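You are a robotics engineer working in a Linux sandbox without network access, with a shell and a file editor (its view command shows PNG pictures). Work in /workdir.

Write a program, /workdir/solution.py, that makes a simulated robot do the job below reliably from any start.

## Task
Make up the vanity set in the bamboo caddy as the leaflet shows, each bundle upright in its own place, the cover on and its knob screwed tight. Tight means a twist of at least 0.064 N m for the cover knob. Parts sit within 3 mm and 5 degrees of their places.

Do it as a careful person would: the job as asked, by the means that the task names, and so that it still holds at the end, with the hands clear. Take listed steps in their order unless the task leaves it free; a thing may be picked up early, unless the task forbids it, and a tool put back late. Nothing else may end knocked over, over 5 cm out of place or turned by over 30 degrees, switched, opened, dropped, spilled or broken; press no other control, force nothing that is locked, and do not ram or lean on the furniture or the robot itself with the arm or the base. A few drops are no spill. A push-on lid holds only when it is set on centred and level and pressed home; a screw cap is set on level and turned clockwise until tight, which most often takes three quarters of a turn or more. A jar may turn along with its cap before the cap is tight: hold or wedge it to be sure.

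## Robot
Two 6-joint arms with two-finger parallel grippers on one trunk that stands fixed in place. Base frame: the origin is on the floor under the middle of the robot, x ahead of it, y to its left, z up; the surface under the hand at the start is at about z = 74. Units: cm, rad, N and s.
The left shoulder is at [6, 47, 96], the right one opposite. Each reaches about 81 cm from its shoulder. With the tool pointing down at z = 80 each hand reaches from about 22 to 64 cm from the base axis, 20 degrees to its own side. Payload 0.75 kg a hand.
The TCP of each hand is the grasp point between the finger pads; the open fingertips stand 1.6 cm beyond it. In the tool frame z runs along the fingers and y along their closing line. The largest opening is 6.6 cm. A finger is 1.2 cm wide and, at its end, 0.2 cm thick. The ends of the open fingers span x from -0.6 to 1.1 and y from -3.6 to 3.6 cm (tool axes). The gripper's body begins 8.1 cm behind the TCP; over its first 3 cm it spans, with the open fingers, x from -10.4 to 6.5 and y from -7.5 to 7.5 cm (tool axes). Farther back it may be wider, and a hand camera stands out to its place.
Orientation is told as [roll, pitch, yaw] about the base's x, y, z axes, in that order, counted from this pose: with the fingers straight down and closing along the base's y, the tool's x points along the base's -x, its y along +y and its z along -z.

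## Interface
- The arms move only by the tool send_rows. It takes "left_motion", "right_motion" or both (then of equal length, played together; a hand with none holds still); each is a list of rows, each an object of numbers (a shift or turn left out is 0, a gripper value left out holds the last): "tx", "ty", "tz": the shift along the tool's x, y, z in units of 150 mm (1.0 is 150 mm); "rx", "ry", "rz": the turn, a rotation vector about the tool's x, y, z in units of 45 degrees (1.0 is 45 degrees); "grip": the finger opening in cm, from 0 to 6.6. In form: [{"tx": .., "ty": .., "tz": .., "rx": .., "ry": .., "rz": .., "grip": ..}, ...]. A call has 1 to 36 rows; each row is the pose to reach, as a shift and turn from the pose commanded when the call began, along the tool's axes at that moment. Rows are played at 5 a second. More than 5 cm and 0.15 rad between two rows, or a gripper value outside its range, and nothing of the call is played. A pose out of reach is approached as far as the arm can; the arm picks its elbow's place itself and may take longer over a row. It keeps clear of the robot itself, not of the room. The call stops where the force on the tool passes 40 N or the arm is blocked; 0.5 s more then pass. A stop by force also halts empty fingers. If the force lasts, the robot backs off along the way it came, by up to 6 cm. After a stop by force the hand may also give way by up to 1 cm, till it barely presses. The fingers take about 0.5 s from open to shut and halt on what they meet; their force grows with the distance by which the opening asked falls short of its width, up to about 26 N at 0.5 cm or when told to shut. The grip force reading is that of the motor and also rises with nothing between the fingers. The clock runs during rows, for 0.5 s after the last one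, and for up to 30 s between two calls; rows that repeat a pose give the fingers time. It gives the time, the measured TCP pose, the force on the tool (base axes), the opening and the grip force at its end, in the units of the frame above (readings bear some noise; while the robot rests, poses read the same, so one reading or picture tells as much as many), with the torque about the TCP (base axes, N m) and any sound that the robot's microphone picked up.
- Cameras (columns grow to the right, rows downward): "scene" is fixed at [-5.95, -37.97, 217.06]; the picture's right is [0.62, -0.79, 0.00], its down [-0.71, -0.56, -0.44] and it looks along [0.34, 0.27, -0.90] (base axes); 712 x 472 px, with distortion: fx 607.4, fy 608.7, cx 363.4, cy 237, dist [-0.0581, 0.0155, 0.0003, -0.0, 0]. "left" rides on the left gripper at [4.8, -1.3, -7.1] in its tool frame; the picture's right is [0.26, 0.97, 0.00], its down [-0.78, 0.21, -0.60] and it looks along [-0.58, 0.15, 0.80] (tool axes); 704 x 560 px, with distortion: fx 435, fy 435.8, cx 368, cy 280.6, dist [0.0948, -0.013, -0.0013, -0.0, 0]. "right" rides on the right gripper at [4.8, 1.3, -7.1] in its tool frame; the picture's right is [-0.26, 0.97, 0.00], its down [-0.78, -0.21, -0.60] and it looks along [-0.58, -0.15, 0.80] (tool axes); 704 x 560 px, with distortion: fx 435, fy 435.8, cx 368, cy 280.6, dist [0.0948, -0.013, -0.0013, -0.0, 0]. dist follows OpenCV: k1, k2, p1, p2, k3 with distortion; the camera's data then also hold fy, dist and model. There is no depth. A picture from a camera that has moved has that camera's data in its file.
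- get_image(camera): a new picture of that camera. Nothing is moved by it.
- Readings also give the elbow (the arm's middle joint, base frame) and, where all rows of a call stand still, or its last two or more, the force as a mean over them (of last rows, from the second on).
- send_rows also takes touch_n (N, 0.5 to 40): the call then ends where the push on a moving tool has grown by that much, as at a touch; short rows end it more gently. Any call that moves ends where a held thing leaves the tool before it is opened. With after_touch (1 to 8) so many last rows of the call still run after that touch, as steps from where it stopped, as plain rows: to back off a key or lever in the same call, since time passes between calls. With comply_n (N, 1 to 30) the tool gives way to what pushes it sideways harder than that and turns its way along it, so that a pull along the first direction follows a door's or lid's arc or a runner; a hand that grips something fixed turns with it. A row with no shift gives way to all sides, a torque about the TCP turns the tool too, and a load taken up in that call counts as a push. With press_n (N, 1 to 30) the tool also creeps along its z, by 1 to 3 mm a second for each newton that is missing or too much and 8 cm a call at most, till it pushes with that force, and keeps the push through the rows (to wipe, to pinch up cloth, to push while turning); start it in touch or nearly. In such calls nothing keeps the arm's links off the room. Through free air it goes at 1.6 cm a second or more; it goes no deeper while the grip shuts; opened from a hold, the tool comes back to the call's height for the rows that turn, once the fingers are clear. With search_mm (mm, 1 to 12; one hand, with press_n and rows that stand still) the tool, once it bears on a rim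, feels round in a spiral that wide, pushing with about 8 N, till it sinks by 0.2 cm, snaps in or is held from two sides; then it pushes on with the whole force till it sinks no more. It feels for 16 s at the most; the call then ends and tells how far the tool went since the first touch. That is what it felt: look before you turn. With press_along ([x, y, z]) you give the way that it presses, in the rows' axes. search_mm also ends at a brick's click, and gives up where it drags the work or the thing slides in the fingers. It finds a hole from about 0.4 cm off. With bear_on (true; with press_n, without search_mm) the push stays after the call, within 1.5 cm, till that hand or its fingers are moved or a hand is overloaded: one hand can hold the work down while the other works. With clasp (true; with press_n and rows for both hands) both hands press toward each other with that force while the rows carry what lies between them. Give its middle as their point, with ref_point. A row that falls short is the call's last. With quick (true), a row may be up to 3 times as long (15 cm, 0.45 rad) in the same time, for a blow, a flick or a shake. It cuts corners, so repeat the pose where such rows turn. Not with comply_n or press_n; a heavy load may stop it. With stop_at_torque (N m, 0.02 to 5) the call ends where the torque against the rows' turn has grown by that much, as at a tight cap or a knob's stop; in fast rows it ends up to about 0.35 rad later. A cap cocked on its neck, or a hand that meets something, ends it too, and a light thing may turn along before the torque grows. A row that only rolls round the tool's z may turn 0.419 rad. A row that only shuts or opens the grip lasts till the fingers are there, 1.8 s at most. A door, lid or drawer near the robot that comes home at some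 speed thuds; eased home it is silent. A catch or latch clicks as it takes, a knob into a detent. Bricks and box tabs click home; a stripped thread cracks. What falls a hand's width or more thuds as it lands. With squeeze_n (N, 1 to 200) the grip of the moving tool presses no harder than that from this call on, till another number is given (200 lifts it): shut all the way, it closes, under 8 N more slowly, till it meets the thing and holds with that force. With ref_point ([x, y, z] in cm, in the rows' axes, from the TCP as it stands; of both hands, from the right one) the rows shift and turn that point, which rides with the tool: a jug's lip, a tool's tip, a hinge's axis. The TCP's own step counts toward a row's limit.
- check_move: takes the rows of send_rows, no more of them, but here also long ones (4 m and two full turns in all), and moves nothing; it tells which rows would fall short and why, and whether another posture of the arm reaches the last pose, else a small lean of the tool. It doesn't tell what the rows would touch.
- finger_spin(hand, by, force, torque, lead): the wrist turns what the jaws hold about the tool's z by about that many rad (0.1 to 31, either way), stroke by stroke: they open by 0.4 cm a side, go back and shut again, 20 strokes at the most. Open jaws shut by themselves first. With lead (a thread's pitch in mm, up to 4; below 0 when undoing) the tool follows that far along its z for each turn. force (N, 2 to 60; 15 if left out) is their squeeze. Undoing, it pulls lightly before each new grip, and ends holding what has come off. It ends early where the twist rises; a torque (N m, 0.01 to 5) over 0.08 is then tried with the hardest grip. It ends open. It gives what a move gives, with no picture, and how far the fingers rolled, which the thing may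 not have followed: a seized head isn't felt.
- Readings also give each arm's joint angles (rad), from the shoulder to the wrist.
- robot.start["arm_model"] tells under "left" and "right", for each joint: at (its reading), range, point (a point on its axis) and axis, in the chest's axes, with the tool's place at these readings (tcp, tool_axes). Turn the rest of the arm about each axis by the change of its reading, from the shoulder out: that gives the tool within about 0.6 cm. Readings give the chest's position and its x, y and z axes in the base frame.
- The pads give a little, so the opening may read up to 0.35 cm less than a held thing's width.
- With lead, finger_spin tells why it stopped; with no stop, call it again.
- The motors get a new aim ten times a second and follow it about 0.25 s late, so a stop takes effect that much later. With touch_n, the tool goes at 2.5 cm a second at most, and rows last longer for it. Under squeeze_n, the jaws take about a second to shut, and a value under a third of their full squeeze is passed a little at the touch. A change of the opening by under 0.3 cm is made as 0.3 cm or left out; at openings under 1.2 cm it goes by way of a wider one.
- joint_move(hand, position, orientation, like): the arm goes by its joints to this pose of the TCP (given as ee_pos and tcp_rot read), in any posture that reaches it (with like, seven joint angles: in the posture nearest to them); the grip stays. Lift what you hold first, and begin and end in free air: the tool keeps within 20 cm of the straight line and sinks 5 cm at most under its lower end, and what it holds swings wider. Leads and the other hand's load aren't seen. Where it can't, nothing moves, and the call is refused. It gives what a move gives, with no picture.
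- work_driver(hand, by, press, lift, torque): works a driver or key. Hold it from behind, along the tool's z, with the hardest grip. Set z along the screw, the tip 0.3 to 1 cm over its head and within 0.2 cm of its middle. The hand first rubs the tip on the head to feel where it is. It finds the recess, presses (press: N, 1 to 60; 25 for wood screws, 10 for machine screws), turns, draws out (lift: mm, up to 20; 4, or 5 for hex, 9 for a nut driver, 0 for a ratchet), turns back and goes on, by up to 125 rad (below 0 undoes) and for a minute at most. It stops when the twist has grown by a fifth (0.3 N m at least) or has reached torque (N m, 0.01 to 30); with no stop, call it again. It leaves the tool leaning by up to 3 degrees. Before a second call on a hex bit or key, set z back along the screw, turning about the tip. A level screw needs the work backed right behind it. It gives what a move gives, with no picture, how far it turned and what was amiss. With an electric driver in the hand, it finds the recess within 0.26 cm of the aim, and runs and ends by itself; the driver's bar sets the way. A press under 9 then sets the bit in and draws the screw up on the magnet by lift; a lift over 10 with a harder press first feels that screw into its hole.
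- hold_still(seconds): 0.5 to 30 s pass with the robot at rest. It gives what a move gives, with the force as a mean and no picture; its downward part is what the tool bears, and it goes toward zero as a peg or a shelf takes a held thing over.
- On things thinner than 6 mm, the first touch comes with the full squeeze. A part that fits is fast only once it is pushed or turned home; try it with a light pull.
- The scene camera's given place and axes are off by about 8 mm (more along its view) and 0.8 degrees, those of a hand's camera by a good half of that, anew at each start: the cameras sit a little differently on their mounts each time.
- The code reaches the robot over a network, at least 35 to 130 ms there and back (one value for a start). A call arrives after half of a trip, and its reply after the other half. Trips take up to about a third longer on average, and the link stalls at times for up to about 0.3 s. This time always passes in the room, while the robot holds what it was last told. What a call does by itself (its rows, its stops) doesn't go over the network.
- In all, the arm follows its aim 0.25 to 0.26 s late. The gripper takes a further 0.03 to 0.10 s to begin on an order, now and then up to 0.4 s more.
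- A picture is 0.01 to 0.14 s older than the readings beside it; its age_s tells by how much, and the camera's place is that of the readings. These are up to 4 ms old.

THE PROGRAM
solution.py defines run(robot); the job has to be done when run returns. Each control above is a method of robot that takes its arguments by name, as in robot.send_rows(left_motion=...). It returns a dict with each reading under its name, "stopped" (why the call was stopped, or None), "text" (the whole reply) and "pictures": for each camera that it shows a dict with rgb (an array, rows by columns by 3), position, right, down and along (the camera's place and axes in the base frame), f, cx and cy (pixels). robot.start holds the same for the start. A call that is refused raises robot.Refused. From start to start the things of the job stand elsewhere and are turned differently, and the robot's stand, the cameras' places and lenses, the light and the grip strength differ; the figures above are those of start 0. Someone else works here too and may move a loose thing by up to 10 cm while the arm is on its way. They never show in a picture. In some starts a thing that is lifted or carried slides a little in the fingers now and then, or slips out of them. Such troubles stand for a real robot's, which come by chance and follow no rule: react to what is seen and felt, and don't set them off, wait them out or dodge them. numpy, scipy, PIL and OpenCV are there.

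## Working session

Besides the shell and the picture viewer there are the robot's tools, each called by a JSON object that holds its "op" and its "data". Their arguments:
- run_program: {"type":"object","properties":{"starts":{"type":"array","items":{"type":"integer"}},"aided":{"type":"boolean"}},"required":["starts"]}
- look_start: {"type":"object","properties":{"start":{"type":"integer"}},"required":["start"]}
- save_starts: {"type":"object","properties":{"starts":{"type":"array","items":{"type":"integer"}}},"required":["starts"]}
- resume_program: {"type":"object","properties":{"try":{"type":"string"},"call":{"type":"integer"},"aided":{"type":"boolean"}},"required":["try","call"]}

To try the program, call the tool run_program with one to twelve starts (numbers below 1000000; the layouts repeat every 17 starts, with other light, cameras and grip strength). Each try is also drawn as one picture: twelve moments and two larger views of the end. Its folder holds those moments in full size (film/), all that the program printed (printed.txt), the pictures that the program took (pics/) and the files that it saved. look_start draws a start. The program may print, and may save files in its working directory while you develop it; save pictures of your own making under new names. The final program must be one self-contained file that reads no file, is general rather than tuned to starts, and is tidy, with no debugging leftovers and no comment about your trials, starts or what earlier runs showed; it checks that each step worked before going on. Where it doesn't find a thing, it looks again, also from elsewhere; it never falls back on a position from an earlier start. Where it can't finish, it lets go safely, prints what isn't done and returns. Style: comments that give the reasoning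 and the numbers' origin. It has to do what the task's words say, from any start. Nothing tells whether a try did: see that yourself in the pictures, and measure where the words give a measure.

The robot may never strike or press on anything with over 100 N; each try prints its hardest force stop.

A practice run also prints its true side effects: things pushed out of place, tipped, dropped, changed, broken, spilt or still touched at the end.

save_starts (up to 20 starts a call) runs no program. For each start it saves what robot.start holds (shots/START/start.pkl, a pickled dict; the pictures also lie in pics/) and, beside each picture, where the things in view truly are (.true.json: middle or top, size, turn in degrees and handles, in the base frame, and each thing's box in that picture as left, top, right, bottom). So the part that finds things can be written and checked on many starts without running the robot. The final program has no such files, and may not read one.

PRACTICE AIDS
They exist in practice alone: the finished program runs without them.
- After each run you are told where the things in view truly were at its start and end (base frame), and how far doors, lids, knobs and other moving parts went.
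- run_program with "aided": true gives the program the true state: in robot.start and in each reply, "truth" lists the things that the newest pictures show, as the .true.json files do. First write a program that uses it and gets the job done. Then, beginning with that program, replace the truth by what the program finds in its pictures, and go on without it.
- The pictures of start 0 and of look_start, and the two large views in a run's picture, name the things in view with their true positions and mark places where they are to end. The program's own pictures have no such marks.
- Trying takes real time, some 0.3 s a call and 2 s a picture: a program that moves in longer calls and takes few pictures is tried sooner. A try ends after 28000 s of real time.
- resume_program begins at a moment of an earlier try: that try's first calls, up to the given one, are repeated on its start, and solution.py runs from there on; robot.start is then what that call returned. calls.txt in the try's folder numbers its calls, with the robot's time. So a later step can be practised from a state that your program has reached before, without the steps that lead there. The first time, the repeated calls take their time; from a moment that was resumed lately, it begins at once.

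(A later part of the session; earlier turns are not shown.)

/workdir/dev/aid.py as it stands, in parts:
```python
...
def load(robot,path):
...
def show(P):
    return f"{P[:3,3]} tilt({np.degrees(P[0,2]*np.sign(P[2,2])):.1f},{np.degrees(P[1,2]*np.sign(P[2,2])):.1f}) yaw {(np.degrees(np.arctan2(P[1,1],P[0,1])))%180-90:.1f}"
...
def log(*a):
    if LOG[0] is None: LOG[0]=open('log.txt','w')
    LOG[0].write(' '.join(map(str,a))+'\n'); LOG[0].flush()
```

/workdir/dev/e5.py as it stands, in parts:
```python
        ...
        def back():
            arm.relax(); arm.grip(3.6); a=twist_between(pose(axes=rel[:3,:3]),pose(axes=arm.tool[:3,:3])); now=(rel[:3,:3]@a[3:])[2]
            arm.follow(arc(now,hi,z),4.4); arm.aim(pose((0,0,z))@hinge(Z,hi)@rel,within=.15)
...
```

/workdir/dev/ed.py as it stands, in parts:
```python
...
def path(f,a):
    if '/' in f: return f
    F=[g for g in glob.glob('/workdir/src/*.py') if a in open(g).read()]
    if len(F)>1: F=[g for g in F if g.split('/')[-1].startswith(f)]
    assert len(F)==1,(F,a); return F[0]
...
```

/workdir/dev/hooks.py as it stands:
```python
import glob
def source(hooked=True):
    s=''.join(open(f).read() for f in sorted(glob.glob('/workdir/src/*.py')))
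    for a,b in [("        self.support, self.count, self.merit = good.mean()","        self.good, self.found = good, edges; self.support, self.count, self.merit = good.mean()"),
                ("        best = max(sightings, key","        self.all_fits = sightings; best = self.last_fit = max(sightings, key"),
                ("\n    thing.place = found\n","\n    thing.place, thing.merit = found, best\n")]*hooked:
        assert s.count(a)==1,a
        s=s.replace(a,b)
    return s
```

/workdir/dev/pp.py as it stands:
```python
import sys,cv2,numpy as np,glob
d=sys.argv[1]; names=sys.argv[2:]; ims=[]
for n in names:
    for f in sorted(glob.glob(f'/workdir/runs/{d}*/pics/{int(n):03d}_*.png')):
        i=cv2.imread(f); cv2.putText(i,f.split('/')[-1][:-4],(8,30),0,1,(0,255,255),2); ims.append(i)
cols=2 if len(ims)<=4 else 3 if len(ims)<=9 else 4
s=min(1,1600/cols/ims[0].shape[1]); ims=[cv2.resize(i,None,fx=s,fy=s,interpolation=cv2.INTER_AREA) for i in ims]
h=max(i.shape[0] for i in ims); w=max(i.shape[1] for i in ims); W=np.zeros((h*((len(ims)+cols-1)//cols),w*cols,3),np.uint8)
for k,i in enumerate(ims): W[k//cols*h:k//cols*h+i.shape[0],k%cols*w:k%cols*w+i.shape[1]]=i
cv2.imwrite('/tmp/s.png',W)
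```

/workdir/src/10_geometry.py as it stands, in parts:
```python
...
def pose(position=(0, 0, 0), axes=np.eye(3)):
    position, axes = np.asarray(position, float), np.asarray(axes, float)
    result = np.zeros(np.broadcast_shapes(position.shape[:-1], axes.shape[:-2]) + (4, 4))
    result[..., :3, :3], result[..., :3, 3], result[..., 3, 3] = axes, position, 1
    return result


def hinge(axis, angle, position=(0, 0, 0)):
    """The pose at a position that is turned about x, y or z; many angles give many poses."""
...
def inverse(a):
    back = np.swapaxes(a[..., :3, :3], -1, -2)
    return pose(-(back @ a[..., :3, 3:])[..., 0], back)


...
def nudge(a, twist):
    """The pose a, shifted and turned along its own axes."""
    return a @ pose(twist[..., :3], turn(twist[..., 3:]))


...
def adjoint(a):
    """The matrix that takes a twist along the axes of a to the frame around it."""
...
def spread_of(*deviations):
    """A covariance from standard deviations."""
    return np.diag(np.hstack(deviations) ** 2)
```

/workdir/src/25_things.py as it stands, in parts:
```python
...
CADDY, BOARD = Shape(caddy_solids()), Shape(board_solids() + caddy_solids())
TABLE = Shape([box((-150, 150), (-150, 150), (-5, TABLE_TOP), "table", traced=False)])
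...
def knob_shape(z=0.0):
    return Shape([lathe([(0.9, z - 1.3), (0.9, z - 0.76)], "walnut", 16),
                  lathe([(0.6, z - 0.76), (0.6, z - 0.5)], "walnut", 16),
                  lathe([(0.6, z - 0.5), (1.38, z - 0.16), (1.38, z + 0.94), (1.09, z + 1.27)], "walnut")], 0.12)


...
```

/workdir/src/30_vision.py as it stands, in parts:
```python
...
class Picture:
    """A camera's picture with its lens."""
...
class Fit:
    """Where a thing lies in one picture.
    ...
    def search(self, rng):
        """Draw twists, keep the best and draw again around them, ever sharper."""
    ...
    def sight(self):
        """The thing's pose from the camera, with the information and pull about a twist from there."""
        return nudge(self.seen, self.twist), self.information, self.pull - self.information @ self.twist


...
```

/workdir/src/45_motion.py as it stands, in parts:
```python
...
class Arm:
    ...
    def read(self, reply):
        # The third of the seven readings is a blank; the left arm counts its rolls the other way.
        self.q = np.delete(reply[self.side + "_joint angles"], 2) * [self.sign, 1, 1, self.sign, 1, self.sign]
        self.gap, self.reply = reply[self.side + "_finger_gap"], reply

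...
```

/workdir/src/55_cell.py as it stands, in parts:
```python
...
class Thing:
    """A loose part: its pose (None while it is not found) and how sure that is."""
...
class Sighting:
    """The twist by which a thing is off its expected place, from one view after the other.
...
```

View /tmp/s.png

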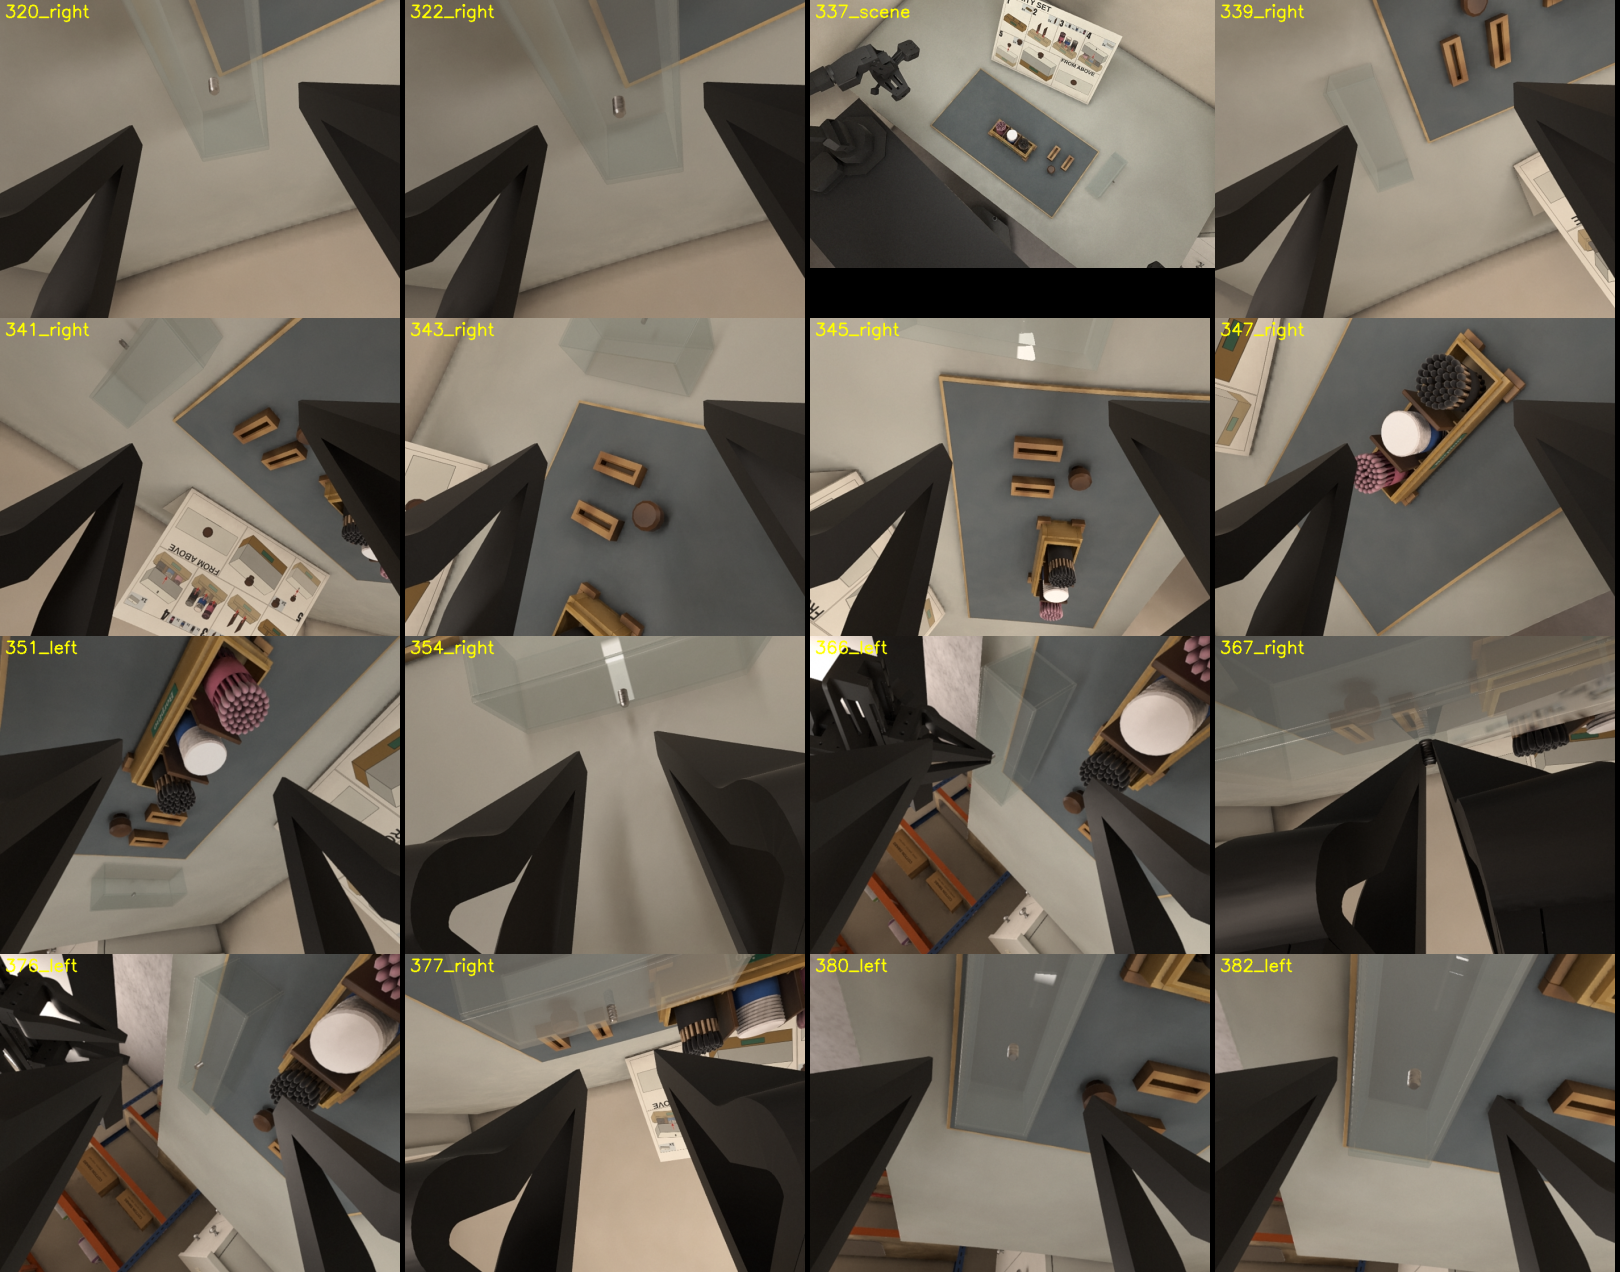

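```bash
cd /workdir && python3 dev/pp.py 045_start170008 392 393 398 399 404 405 410 411 427 428 433 434 437 438 445 446
```

```text
(no output)
```

View /tmp/s.png

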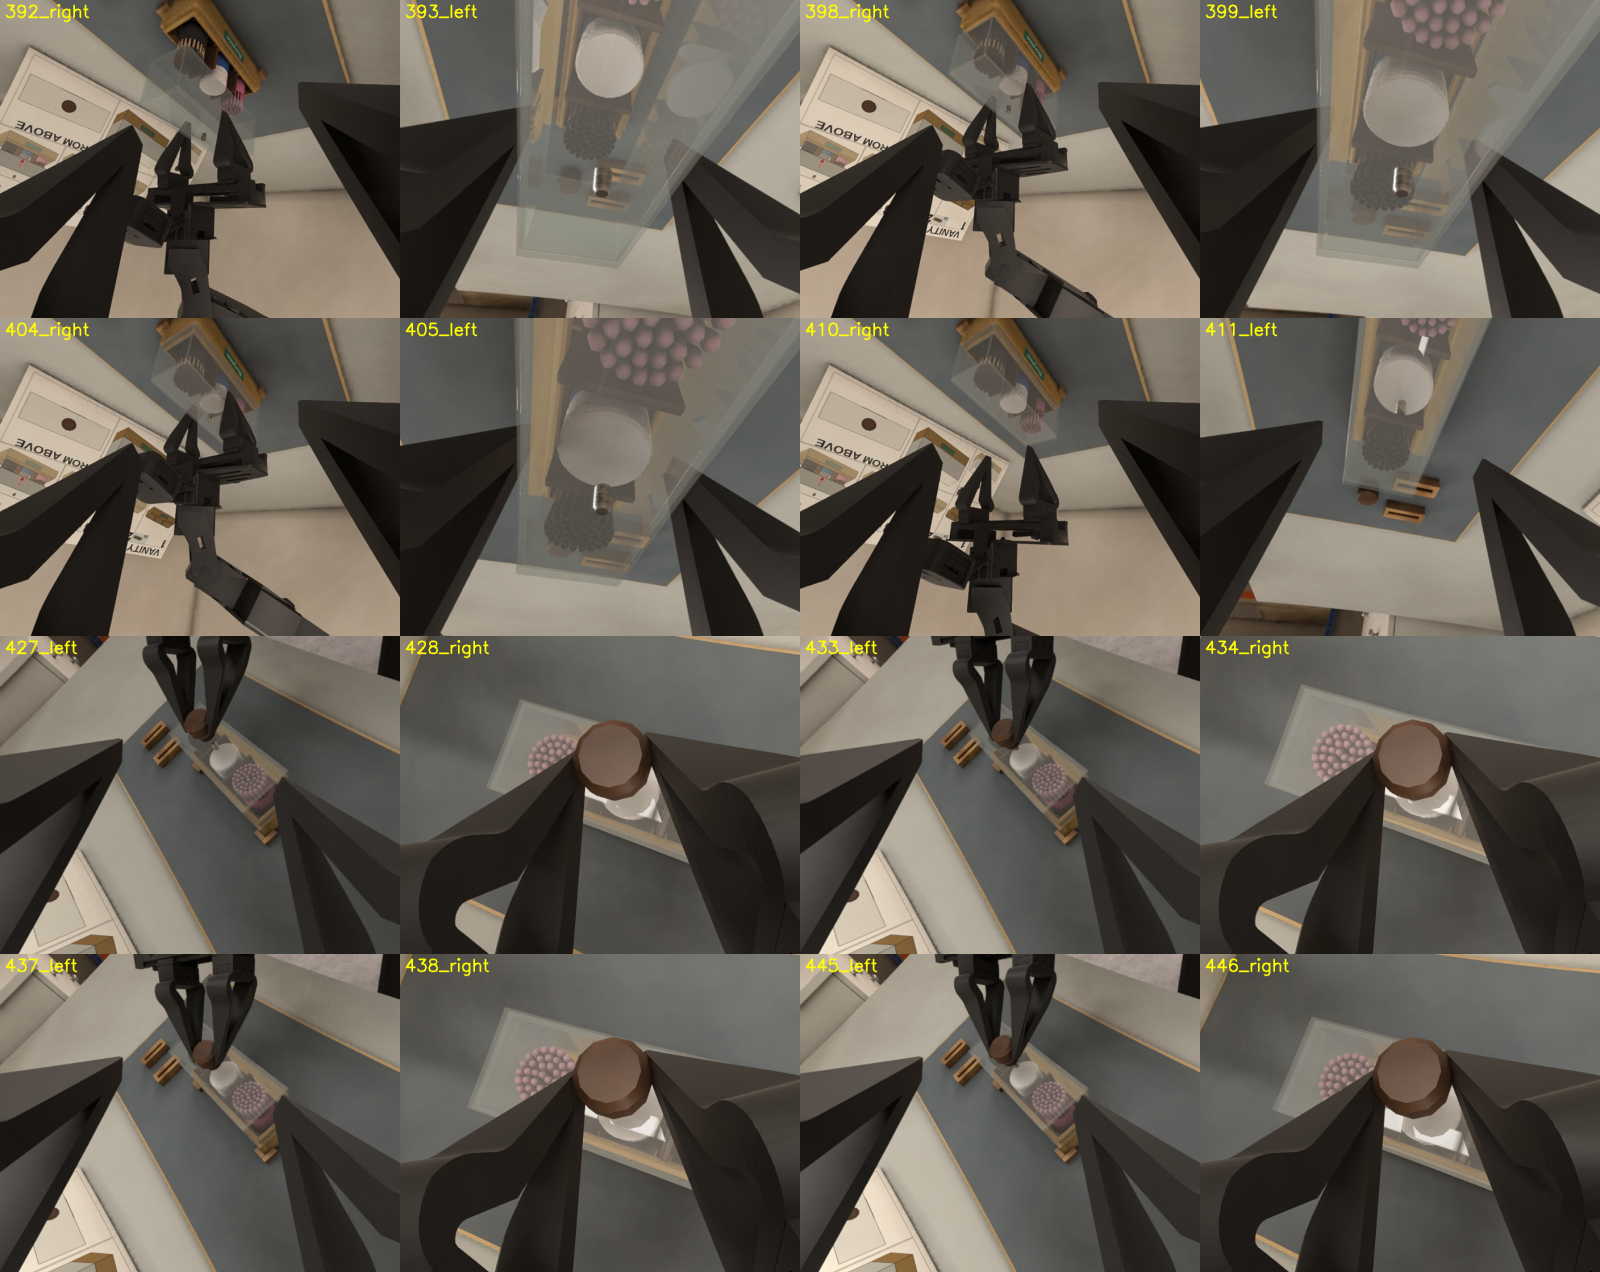

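```bash
cd /workdir && python3 - <<'E'
import cv2,numpy as np,glob
ims=[]
for n in (427,433,437,441,445,453,457,465,470,475):
    f=glob.glob(f'runs/045_start170008/pics/{n}_*.png')[0]; i=cv2.imread(f)
    i=cv2.resize(i[60:380,240:560],None,fx=1.25,fy=1.25,interpolation=cv2.INTER_CUBIC) if n<475 else cv2.resize(i,(400,400)); cv2.putText(i,str(n),(8,30),0,1,(0,255,255),2); ims.append(i)
for n in (442,471):
    f=glob.glob(f'runs/045_start170008/pics/{n}_*.png')[0]; i=cv2.resize(cv2.imread(f),(400,400)); cv2.putText(i,str(n),(8,30),0,1,(0,255,255),2); ims.append(i)
cv2.imwrite('/tmp/s.png',np.vstack([np.hstack(ims[k:k+4]) for k in (0,4,8)]))
E
```

```text
(no output)
```

View /tmp/s.png

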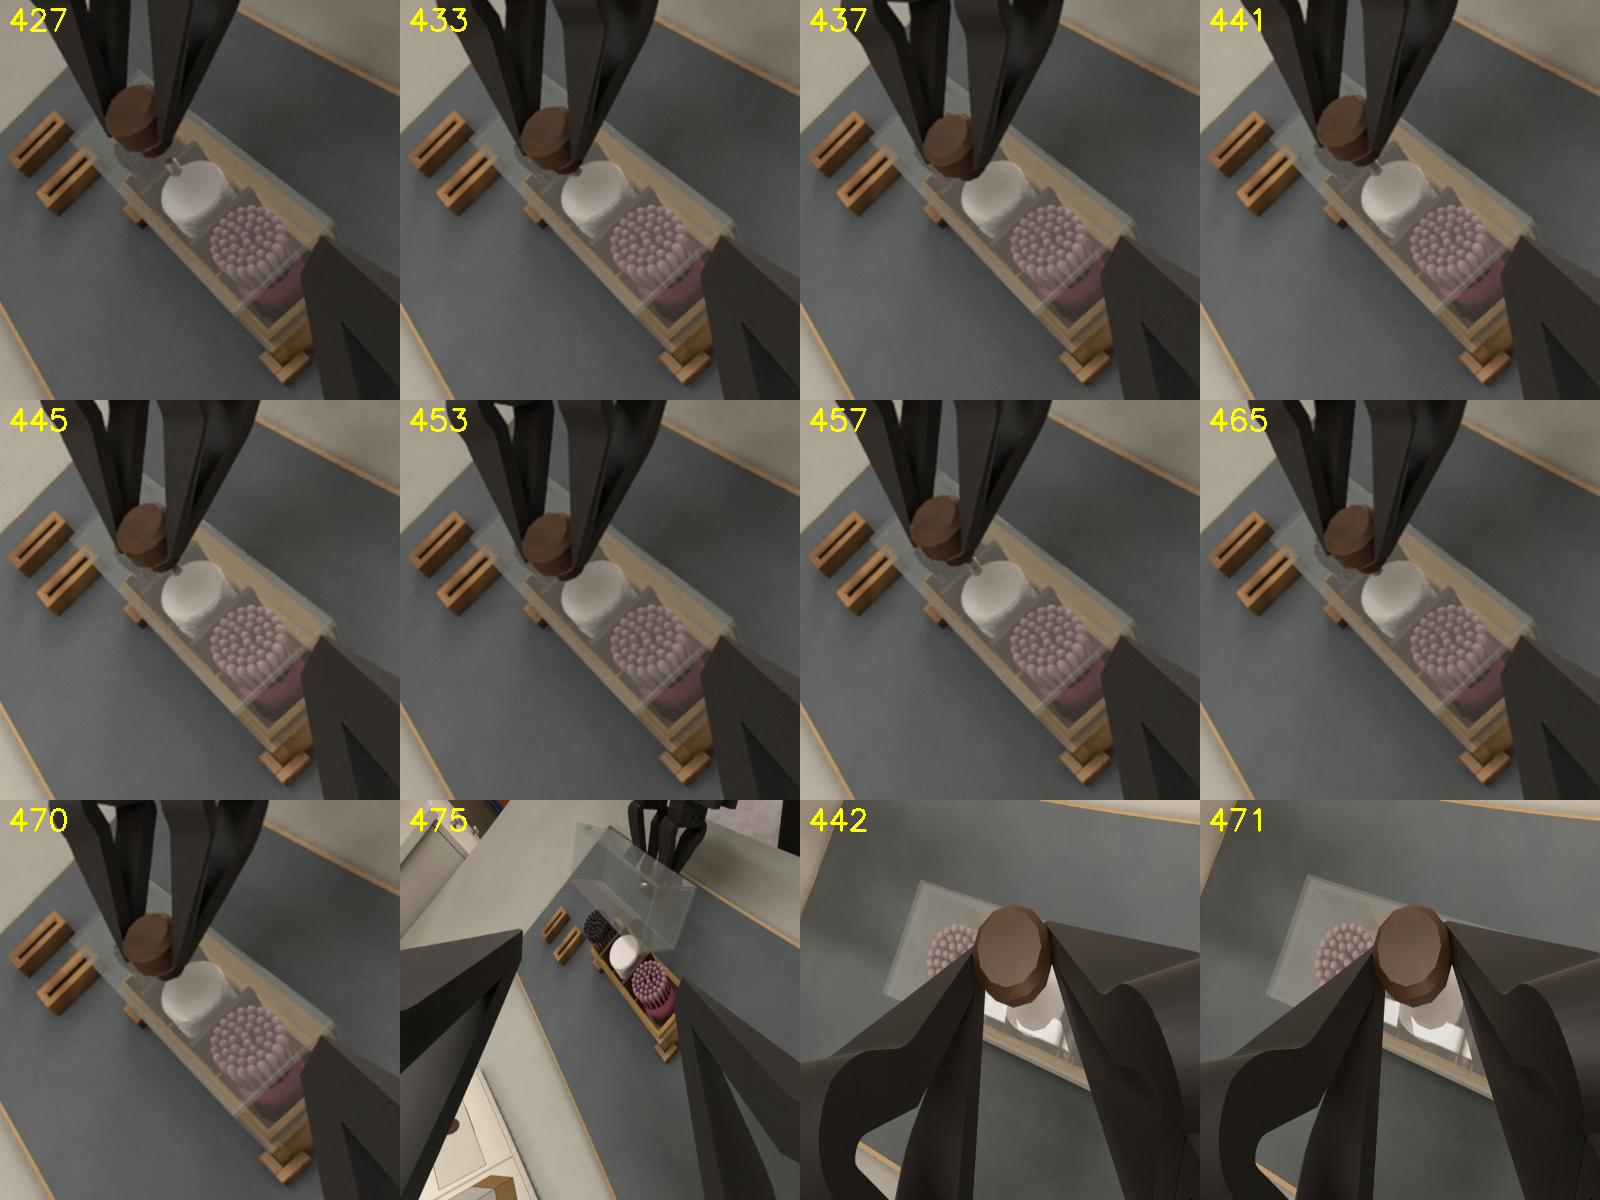

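```bash
cd /workdir; cat runs/045_start170008/pics/437_left.json; grep -n -i "knob" runs/044_start81/log.txt | head -40
```

```text
{"position": [47.55, 31.08, 104.87], "right": [-0.8223, 0.3752, -0.4279], "down": [0.5544, 0.6976, -0.4538], "along": [0.1282, -0.6103, -0.7816], "f": 435.0, "cx": 368.0, "cy": 280.6, "fy": 435.8, "dist": [0.0948, -0.013, -0.0013, -0.0, 0], "model": "radial", "age_s": 0.051}30:== locate knob #36 t89
348:== plan knob #323 t570
350:== take knob #323 t570
353:v057 #326 knob ok0 B0.8 T157/0.87 d0.02/0 [-3.19 -7.84  1.29] tilt(-0.0,-0.0) yaw -88.8 | true [-3.09 -7.87  1.3 ] tilt 0 yaw 273
355:v058 #328 knob ok0 B0.7 T161/0.94 d0.02/0 [-3.18 -7.83  1.28] tilt(-0.0,-0.0) yaw -88.8 | true [-3.09 -7.87  1.3 ] tilt 0 yaw 273
361:== plan knob #333 t593
363:== put knob #333 t593
364:== start_knob knob #333 t593
367:v059 #337 knob ok2 B0.7 T156/0.54 B0.7 T35/0.80 d0.20/0 [ 0.09 -0.11 12.84] tilt(-0.3,0.1) yaw -89.9 | true [ 0.11 -0.09 12.8 ] tilt 0 yaw 271
370:v060 #341 knob ok0 B0.8 T29/0.90 B0.6 T158/0.52 d0.01/0 [ 0.01 -0.03 11.67] tilt(-0.3,0.1) yaw -89.7 | true [ 0.   0.  11.7] tilt 0 yaw 271
373:v061 #345 knob ok0 B0.7 T25/0.80 B0.7 T158/0.52 d0.04/2 [ 0.08  0.11 11.22] tilt(0.7,1.7) yaw -89.5 | true [ 0.09  0.11 11.2 ] tilt 2 yaw 272
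375:!! the knob does not go on the stud
376:== start_knob knob #346 t611
378:v062 #349 knob ok0 B0.7 T35/0.74 B0.7 T161/0.55 d0.01/0 [ 0.06  0.05 12.66] tilt(-0.1,-0.1) yaw 89.8 | true [ 0.1   0.01 12.6 ] tilt 1 yaw 271
382:v063 #354 knob ok0 B0.8 T34/0.71 B0.7 T157/0.52 d0.01/0 [-0.02 -0.01 11.76] tilt(0.2,0.2) yaw 89.9 | true [ 0.   0.  11.7] tilt 1 yaw 271
385:v064 #358 knob ok0 B0.7 T24/0.71 B0.6 T159/0.55 d0.13/0 [-0.04  0.05 10.88] tilt(-0.1,0.5) yaw 89.7 | true [-0.01  0.1  10.9 ] tilt 0 yaw 271
389:== seen_at_rest knob #361 t629
390:v065 #363 knob ok0 B0.7 T130/0.90 B0.8 T158/0.91 d0.05/1 [-0.01  0.08 10.92] tilt(-0.4,-0.5) yaw 90.0 | true [-0.01  0.1  10.9 ] tilt 0 yaw 271
392:== screw_knob  #363 t629
397:v066 #366 knob ok0 B0.6 T153/0.80 d0.02/0 [-0.01  0.08 10.9 ] tilt(0.0,-0.0) yaw -29.9 | true [-0.01  0.1  10.9 ] tilt 0 yaw 271
399:v067 #368 knob ok0 B0.6 T157/0.78 d0.03/0 [-0.03  0.09 10.9 ] tilt(0.0,-0.0) yaw -30.0 | true [-0.01  0.1  10.9 ] tilt 0 yaw 271
491:v068 #459 knob ok0 B0.6 T152/0.72 d0.08/0 [-0.09  0.01 10.34] tilt(0.0,-0.1) yaw -29.8 | true [-0.1  -0.01 10.4 ] tilt 0 yaw 106
506:== screw_knob  #469 t920
510:v073 #471 knob ok0 B0.6 T151/0.77 d0.06/0 [-0.09  0.01 10.32] tilt(0.0,-0.1) yaw -30.0 | true [-0.1  -0.01 10.4 ] tilt 0 yaw 106
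512:v074 #473 knob ok0 B0.6 T155/0.77 d0.05/0 [-0.13  0.03 10.32] tilt(0.0,-0.2) yaw -29.9 | true [-0.1  -0.01 10.4 ] tilt 0 yaw 106
534:v075 #495 knob ok0 B0.6 T150/0.77 d0.06/0 [-0.06 -0.01 10.25] tilt(0.0,-0.2) yaw -29.8 | true [ 0.01 -0.1  10.3 ] tilt 0 yaw -86
```

```bash
cd /workdir && cat dev/trace.py dev/aid.py
```

```text
RESUME=None; MAXREC=12; SCREW=True; R=[0]
def traced():
    G=globals(); k=[0]; fit0=Cell.fit; send0=Arm.send; print0=print
    def fit(c,t,vs,spread,*a):
        P=t.now(); H=t.held; ok=fit0(c,t,vs,spread,*a); f=c.last_fit; k[0]+=1; nm=f'v{k[0]:03d}'; c.shots=[]
        for i,v in enumerate(vs): overlay(v,[v.board,f.fits[i]],nm+'ab'[i]); keep(c,v,nm); c.shots[-1]['things'][t.name]=P; c.shots[-1].update(H=H,prior=spread,name=t.name)
        pickle.dump(c.shots,open(nm+'.pk','wb'))
        log(f'{nm} #{c.robot.n} {t.name[:5]} {"ok" if ok else "MISS"}{c.all_fits.index(f)}',*[f'B{v.board.support:.1f} T{g.count}/{g.support:.2f}' for v,g in zip(vs,f.fits)],*['S%.2f'%s for s in f.studs],f'd{length(f.twist[:3]):.2f}/{57*length(f.twist[3:]):.0f} {show(t.now())} |',true_of(c,t) if c.robot.truth else '')
        return ok
    def send(a,commands,*b,**kw):
        try: send0(a,commands,*b,**kw)
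        finally:
            r=a.reply; log(f"     #{a.robot.n} {a.side[0]} n{len(commands)} q2 {a.q[2]:.2f} lag{((a.q-a.command)*1000).round().astype(int)} F{np.array(r[a.side+'_force']).round()} M{r[a.side+'_wrist_torque'][2]} gap {a.gap:.2f}",'' if not a.model else show(a.load.now()) if a.load else carry(a.tool,PAD),r['stopped'] or '')
            walk(a)
    Cell.fit=fit; Arm.send=send
    def wrap(name,after=None):
        f=G[name]
        def g(c,*a,**kw):
            t=a[0] if a and isinstance(a[0],Thing) else None
            if name=='recover':
                R[0]+=1
                if R[0]>MAXREC: raise KeyboardInterrupt
            if name=='advance' and c.surveyed: save(c,f'at{c.robot.n}')
            if name=='screw_knob' and not SCREW: raise KeyboardInterrupt
            log('==',name,t.name if t else '',f'#{c.robot.n} t{c.robot.last["time"]:.0f}'); r=f(c,*a,**kw)
            if after: log('  ->',after(c,t,r,*a))
            return r
        G[name]=g
    def desc(c,t,m,*a):
        if m is None: return 'NONE'
        return f'{m.arm.side} {m.cost:.1f} w{m.grasp.width} '+' '.join(f"{np.degrees(np.arccos(-P[2,2])):.0f}{'u' if P[2,0]>0 else 'd'}" for P in (m.start@m.grasp.tool,m.end@m.grasp.tool))+(' goal' if m.final else ' stop '+show(m.end))
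    def loc(c,t,r,_,views,*a):
        if not r or t.last is not None or t is c.cover:
            c.shots=[]; [keep(c,v,'seek') for v in views]; pickle.dump(c.shots,open(f'seek{c.robot.n}.pk','wb')); c.shots=[]
        return f'{t.merit:.2f} '+(show(t.place) if r else 'LOST')
    for n in ('advance','take','put','seen_at_rest','recover','seek','insert_divider','insert_bundle','seat_cover','start_knob','set_down','inspect'): wrap(n)
    wrap('plan',desc); wrap('locate',loc); wrap('screw_knob',lambda c,*a:f'tight {c.tight}')
    wrap('best_stroke',lambda c,t,r:f'{r[0].side} lean {np.degrees(np.arccos(-r[1].tool[2,2])):.0f} span {np.degrees(r[3]-r[2]):.0f}')
    def say(*a): log('!!',*a); print0(*a)
    G['print']=say
CELL=[None]; WALK={}
def walk(a):
    c=CELL[0]; T=a.reply.get('truth') or []
    g=lambda nm:([t for t in T if nm in t['name']]+[None])[0]
    cad=g('caddy')
    if not cad or not hasattr(c,'tbase'): return
    out=[]; moved=False
    for t,nm in zip(c.bundles,('pink','blue','black')):
        u=g(nm)
        if not u: continue
        p=10*(carry(c.tbase,u['centre'])-carry(c.tbase,cad['centre'])-t.goal[:3,3])[:2]; tilt=min(u['tilt'],180-u['tilt'])
        if length(p)>9 or t.holder: WALK.pop(nm,None); continue
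        o=WALK.setdefault(nm,(p,u['yaw']))
        if length(p-o[0])>1.3 or abs(u['yaw']-o[1])>2 or tilt>cad['tilt']+0.5: moved=True; WALK[nm]=(p,u['yaw'])
        out.append(f"{nm[:3]} {p[0]:.0f},{p[1]:.0f}/{u['yaw']:.0f}"+'^'*int(min(tilt,5)))
    if moved or cad['tilt']>0.5: log(f'WALK #{a.robot.n} cad{cad["tilt"]} z{cad["centre"][2]}',*out,'cover',g('clear') and (g('clear')['centre'][2],g('clear')['tilt']))
    WALK['last']=out
run0=run
def run(robot):
    global Cell
    traced(); t0=time.time(); Cell0=Cell; spy=Spy(robot)
    if RESUME: spy.start.setdefault('pictures',{})['scene']=robot.get_image(camera='scene')['pictures']['scene']
    c=load(spy,RESUME) if RESUME else Cell(spy); c.shots=[]; Cell=lambda r:c; CELL[0]=c
    T=robot.start.get('truth')
    if T and not RESUME: cad=[t for t in T if 'caddy' in t['name']][0]; c.tbase=inverse(hinge(Z,np.radians(cad['yaw']),[*cad['centre'][:2],74.9]))
    try: run0(spy)
    except KeyboardInterrupt: print("ABORT")
    print(WALK.get('last'))
    print(f'calls {spy.n} robot {spy.last["time"]:.0f}s real {time.time()-t0:.0f}s cpu {time.process_time():.0f}',{k:round(v) for k,v in spy.T.items()})
import pickle, time
np.set_printoptions(linewidth=200,suppress=True,precision=2)
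NAMES={'pink bundle':'pink','pad stack':'blue','black bundle':'black','cover':'clear','knob':'knob'}
def overlay(view,fits,name,s=1):
    pic=view.picture; im=(255*(pic.rgb/255.)**.8).astype(np.uint8)
    for f in fits:
        if f is None or not f.count: continue
        for p,g in zip((f.found.pixels+.5)*pic.focal/f.picture.focal-.5,f.good):
            x,y=np.round(p).astype(int); im[y:y+2,x:x+2]=(0,255,0) if g else (255,0,0)
    cv2.imwrite(name+'.jpg',im[...,::-1])
def keep(c,view,tag):
    c.shots.append(dict(tag=tag,side=view.arm and view.arm.side,rgb=view.picture.rgb.astype(np.uint8),lens=(view.picture.focal,view.picture.centre,view.picture.dist),camera=view.camera,spread=view.spread,
       tools=[h[1] for h in view.hands],gaps=[a.gap for a in c.arms],leaflet=c.leaflet,held={t.name:t.holder and t.held for t in c.things},qs=[a.q for a in c.arms],mount=view.arm and view.arm.model.mount,things={t.name:t.now() for t in c.things}))
class Spy:
    """Wraps the robot: counts calls, keeps the last truth."""
    def __init__(s,robot,n=0): s.r=robot; s.T={}; s.n=n; s.start=robot.start; s.Refused=robot.Refused; s.truth=robot.start.get('truth'); s.last=robot.start
    def __getattr__(s,k):
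        f=getattr(s.r,k)
        def g(**kw):
            t0=time.time(); o=f(**kw); s.T[k]=s.T.get(k,0)+time.time()-t0; s.n+=1; s.last=o if 'time' in o else s.last
            if k=="get_image": s.truth=o.get("truth")
            else:
                for w in ('sound','heard','thud','click','crack'):
                    if w in o.get('text',''): log('   SOUND',[l for l in o['text'].splitlines() if w in l]); break
            return o
        return g
def save(c,name):
    d=dict(n=c.robot.n,capped=bool(c.knob.bearer),tight=c.tight,base=c.base,tbase=getattr(c,'tbase',c.base),leaflet=c.leaflet,scene=c.scene_camera,arms=[dict(model=dict(a.model.__dict__),fr=dict(a.friction.__dict__),command=a.command) for a in c.arms],
        things=[dict(place=t.place,last=t.last,grasp=t.grasp and tuple(t.grasp),held=t.held,holder=t.holder and c.arms.index(t.holder)) for t in c.things])
    pickle.dump(d,open(name+'.ck','wb'))
def load(robot,path):
    d=pickle.load(open('/workdir/runs/'+path+'.ck','rb')); robot.n=d['n']; c=Cell(robot); c.base=d['base']; c.tbase=d.get('tbase',c.base); c.leaflet=d['leaflet']; c.scene_camera=d.get('scene'); c.surveyed=True; c.shots=[]
    for a,e in zip(c.arms,d['arms']):
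        a.model=Calibration(np.eye(4),np.eye(4)); a.model.__dict__.update(e['model']); a.friction.__dict__.update(e['fr'] if e['fr']['state'].ndim==1 else {}); a.command=e['command']
    for t,e in zip(c.things,d['things']):
        t.place,t.last,t.held,t.grasp=e['place'],e.get('last'),e['held'],e.get('grasp') and Grasp(*e['grasp']); t.holder=None if e['holder'] is None else c.arms[e['holder']]
        if t.holder: t.holder.load=t
    if d.get('capped'): c.tight=d['tight']; c.knob.bearer=c.cover; c.cover.cap=knob_shape(c.knob.held[2,3]); c.cover.grasps=[g for g in c.cover.grasps if not by_stud(g)]
    return c
def show(P):
    return f"{P[:3,3]} tilt({np.degrees(P[0,2]*np.sign(P[2,2])):.1f},{np.degrees(P[1,2]*np.sign(P[2,2])):.1f}) yaw {(np.degrees(np.arctan2(P[1,1],P[0,1])))%180-90:.1f}"
def true_of(c,t):
    T=[u for u in (c.robot.truth or []) if NAMES.get(t.name,'divider') in u['name']]
    if not T: return 'no truth'
    u=min(T,key=lambda u:length(carry(c.tbase,u['centre'])-t.now()[:3,3]))
    return f"true {carry(c.tbase,u['centre'])-(0,0,.5*(t is c.cover))} tilt {u['tilt']} yaw {u['yaw']+np.degrees(np.arctan2(c.tbase[1,0],c.tbase[0,0])):.0f}"
LOG=[None]
def log(*a):
    if LOG[0] is None: LOG[0]=open('log.txt','w')
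    LOG[0].write(' '.join(map(str,a))+'\n'); LOG[0].flush()
```

```bash
cd /workdir && export OMP_NUM_THREADS=1 OPENBLAS_NUM_THREADS=1 && python3 - <<'E'
import glob,re
for d in sorted(glob.glob('runs/04[0-4]*/log.txt')+glob.glob('runs/03[7-9]*/log.txt')):
    L=open(d).read()
    for p in L.split('== start_knob')[1:]:
        p=re.split(r'\n== ',p)[0]
        v=[l for l in p.splitlines() if l.startswith('v')]
        if len(v)>=3:
            g=lambda l:re.search(r'(\[.*?\] tilt\(.*?\))',l).group(1)
            pre=[l for l in p.splitlines() if l.startswith('     #')]
            print(d[5:17],g(v[-1]),v[-1].split('|')[1][:38],'JAM' if '!!' in p else '')
E
cat > dev/k8.py <<'E'
import sys,json,glob; sys.path.insert(0,'/workdir/dev')
from hooks import source
exec(source(True)); exec(open('/workdir/dev/aid.py').read())
from PIL import Image
rng=np.random.default_rng(0)
base=inverse(hinge(Z,np.radians(-84),[45.7,11.2,74.9]))
def pic(n):
    f=glob.glob(f'/workdir/runs/045_start170008/pics/{n}_*.png')[0]; d=json.load(open(f[:-3]+'json')); d['rgb']=np.array(Image.open(f).convert('RGB')); return Picture(d)
class V: pass
corr={}
def view(n,side):
    p=pic(n); cam=base@p.told_pose@corr.get(side,np.eye(4))
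    for s in ((3,3,2,1,.3) if side not in corr else (.3,)):
        A=adjoint(cam); sp=A@spread_of([.6*s]*3,[.025*s]*3)@A.T
        f=max((Fit(p,cam,BOARD,np.eye(4),[(TABLE,np.eye(4))],sp,rng) for _ in range(6 if s>1 else 1)),key=lambda f:f.merit); cam=inverse(f.sight()[0])
    corr[side]=inverse(base@p.told_pose)@cam
    v=V(); v.picture,v.camera,v.hands,v.spread,v.board=p,cam,[],np.linalg.inv(f.information+f.stiffness),f; return v
K=Thing('knob','knob',knob_shape(),(1.4,1.4,1.3),0,9.0)
for n,z in ((427,12.6),(433,11.7),(437,11.1),(441,12.6),(445,11.7),(453,11.1),(457,12.6),(465,11.7),(470,11.1)):
    vs=[view(n,'l'),view(n+1,'r')]; P=pose((0,0,z)); back=adjoint(inverse(P))
    S=max((Sighting(K,P,spread_of([.3]*3,[.03]*3),o,{v:back@v.spread@back.T for v in vs},[(TABLE,np.eye(4)),(BOARD,np.eye(4))],rng) for o in (vs,vs[::-1])),key=lambda s:s.merit)
    print(n,[round(v.board.support,2) for v in vs],[round(f.support,2) for f in S.fits],show(nudge(P,S.twist)))
E
python3 dev/k8.py
```

```text
043_start40/ [-0.09 -0.06 10.89] tilt(0.3,-0.0)  true [-0.1  0.  10.9] tilt 0 yaw -27 
043_start70/ [-0.08 -0.03 10.96] tilt(0.2,0.2)  true [-0.1   0.01 10.9 ] tilt 0 yaw 9 
043_start72/ [-0.05 -0.06 10.86] tilt(-0.2,0.3)  true [ 0.01 -0.1  10.9 ] tilt 0 yaw 2 
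043_start76/ [ 0.01 -0.07 10.87] tilt(-0.3,-0.4)  true [-0.01 -0.1  10.9 ] tilt 0 yaw - 
043_start84/ [ 0.06 -0.   10.87] tilt(0.3,-0.3)  true [-0.  -0.1 10.9] tilt 0 yaw 134 
043_start85/ [-0.04  0.02 10.86] tilt(0.1,0.3)  true [-0.1  -0.01 10.9 ] tilt 0 yaw 1 
043_start91/ [-0.07  0.06 10.91] tilt(0.1,0.2)  true [-0.1  0.1 10.9] tilt 0 yaw 28 
044_start101 [-0.06 -0.08 10.95] tilt(0.5,0.2)  true [-0.  -0.1 10.9] tilt 0 yaw 90 
044_start71/ [-0.01  0.04 10.83] tilt(-0.4,0.3)  true [ 0.01  0.1  10.9 ] tilt 0 yaw - 
044_start73/ [ 0.    0.04 10.84] tilt(-0.8,0.2)  true [ 0.1  0.1 10.9] tilt 0 yaw 166 
044_start75/ [ 0.04  0.03 10.8 ] tilt(0.4,0.5)  true [ 0.   0.  10.9] tilt 0 yaw 140 
044_start77/ [ 0.01  0.   10.97] tilt(0.1,0.4)  true [ 0.   0.  10.9] tilt 0 yaw 59 
044_start78/ [-0.05 -0.   10.93] tilt(0.1,0.3)  true [-0.01  0.1  10.9 ] tilt 0 yaw 9 
044_start79/ [ 0.07 -0.01 10.92] tilt(-0.2,0.4)  true [ 0.1  -0.01 10.9 ] tilt 0 yaw 1 
044_start81/ [ 0.08  0.11 11.22] tilt(0.7,1.7)  true [ 0.09  0.11 11.2 ] tilt 2 yaw 2 JAM
044_start81/ [-0.04  0.05 10.88] tilt(-0.1,0.5)  true [-0.01  0.1  10.9 ] tilt 0 yaw 2 
044_start82/ [-0.   -0.01 10.93] tilt(-0.5,0.4)  true [ 0.1  -0.01 10.9 ] tilt 0 yaw 2 
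044_start83/ [-0.    0.06 10.96] tilt(-0.3,0.7)  true [ 0.   0.  10.9] tilt 0 yaw 191 
044_start86/ [-0.03 -0.01 10.94] tilt(-0.3,0.4)  true [ 0.   0.  10.9] tilt 0 yaw -48 
044_start97/ [ 0.07  0.02 10.84] tilt(-0.4,0.3)  true [ 0.1  -0.01 10.9 ] tilt 0 yaw 1 
427 [np.float64(0.43), np.float64(0.11)] [np.float64(0.57), np.float64(0.08)] [ 0.1  -0.01 12.74] tilt(1.0,0.1) yaw 0.0
433 [np.float64(0.44), np.float64(0.1)] [np.float64(0.57), np.float64(0.11)] [ 0.    0.05 11.43] tilt(0.1,0.6) yaw 0.0
437 [np.float64(0.45), np.float64(0.09)] [np.float64(0.05), np.float64(0.56)] [-0.02  0.15 11.  ] tilt(-1.2,2.8) yaw -0.0
441 [np.float64(0.43), np.float64(0.09)] [np.float64(0.59), np.float64(0.05)] [-0.16 -0.09 12.16] tilt(0.3,0.2) yaw 0.0
445 [np.float64(0.43), np.float64(0.09)] [np.float64(0.58), np.float64(0.05)] [ 0.04  0.09 11.68] tilt(0.3,-0.0) yaw -0.0
453 [np.float64(0.44), np.float64(0.13)] [np.float64(0.08), np.float64(0.54)] [-0.01  0.17 11.1 ] tilt(1.0,0.1) yaw 0.0
457 [np.float64(0.42), np.float64(0.08)] [np.float64(0.05), np.float64(0.58)] [ 0.04  0.11 12.24] tilt(0.2,0.4) yaw -0.1
465 [np.float64(0.42), np.float64(0.09)] [np.float64(0.58), np.float64(0.05)] [-0.1  -0.11 11.44] tilt(0.1,0.2) yaw 0.0
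470 [np.float64(0.45), np.float64(0.08)] [np.float64(0.56), np.float64(0.04)] [-0.02  0.15 11.09] tilt(0.7,0.0) yaw -0.0
```

```bash
cd /workdir && python3 dev/pp.py 045_start170004 340 352 354 356 360 396 398 400 414 416 428 429 448 449 451 452
```

```text
(no output)
```

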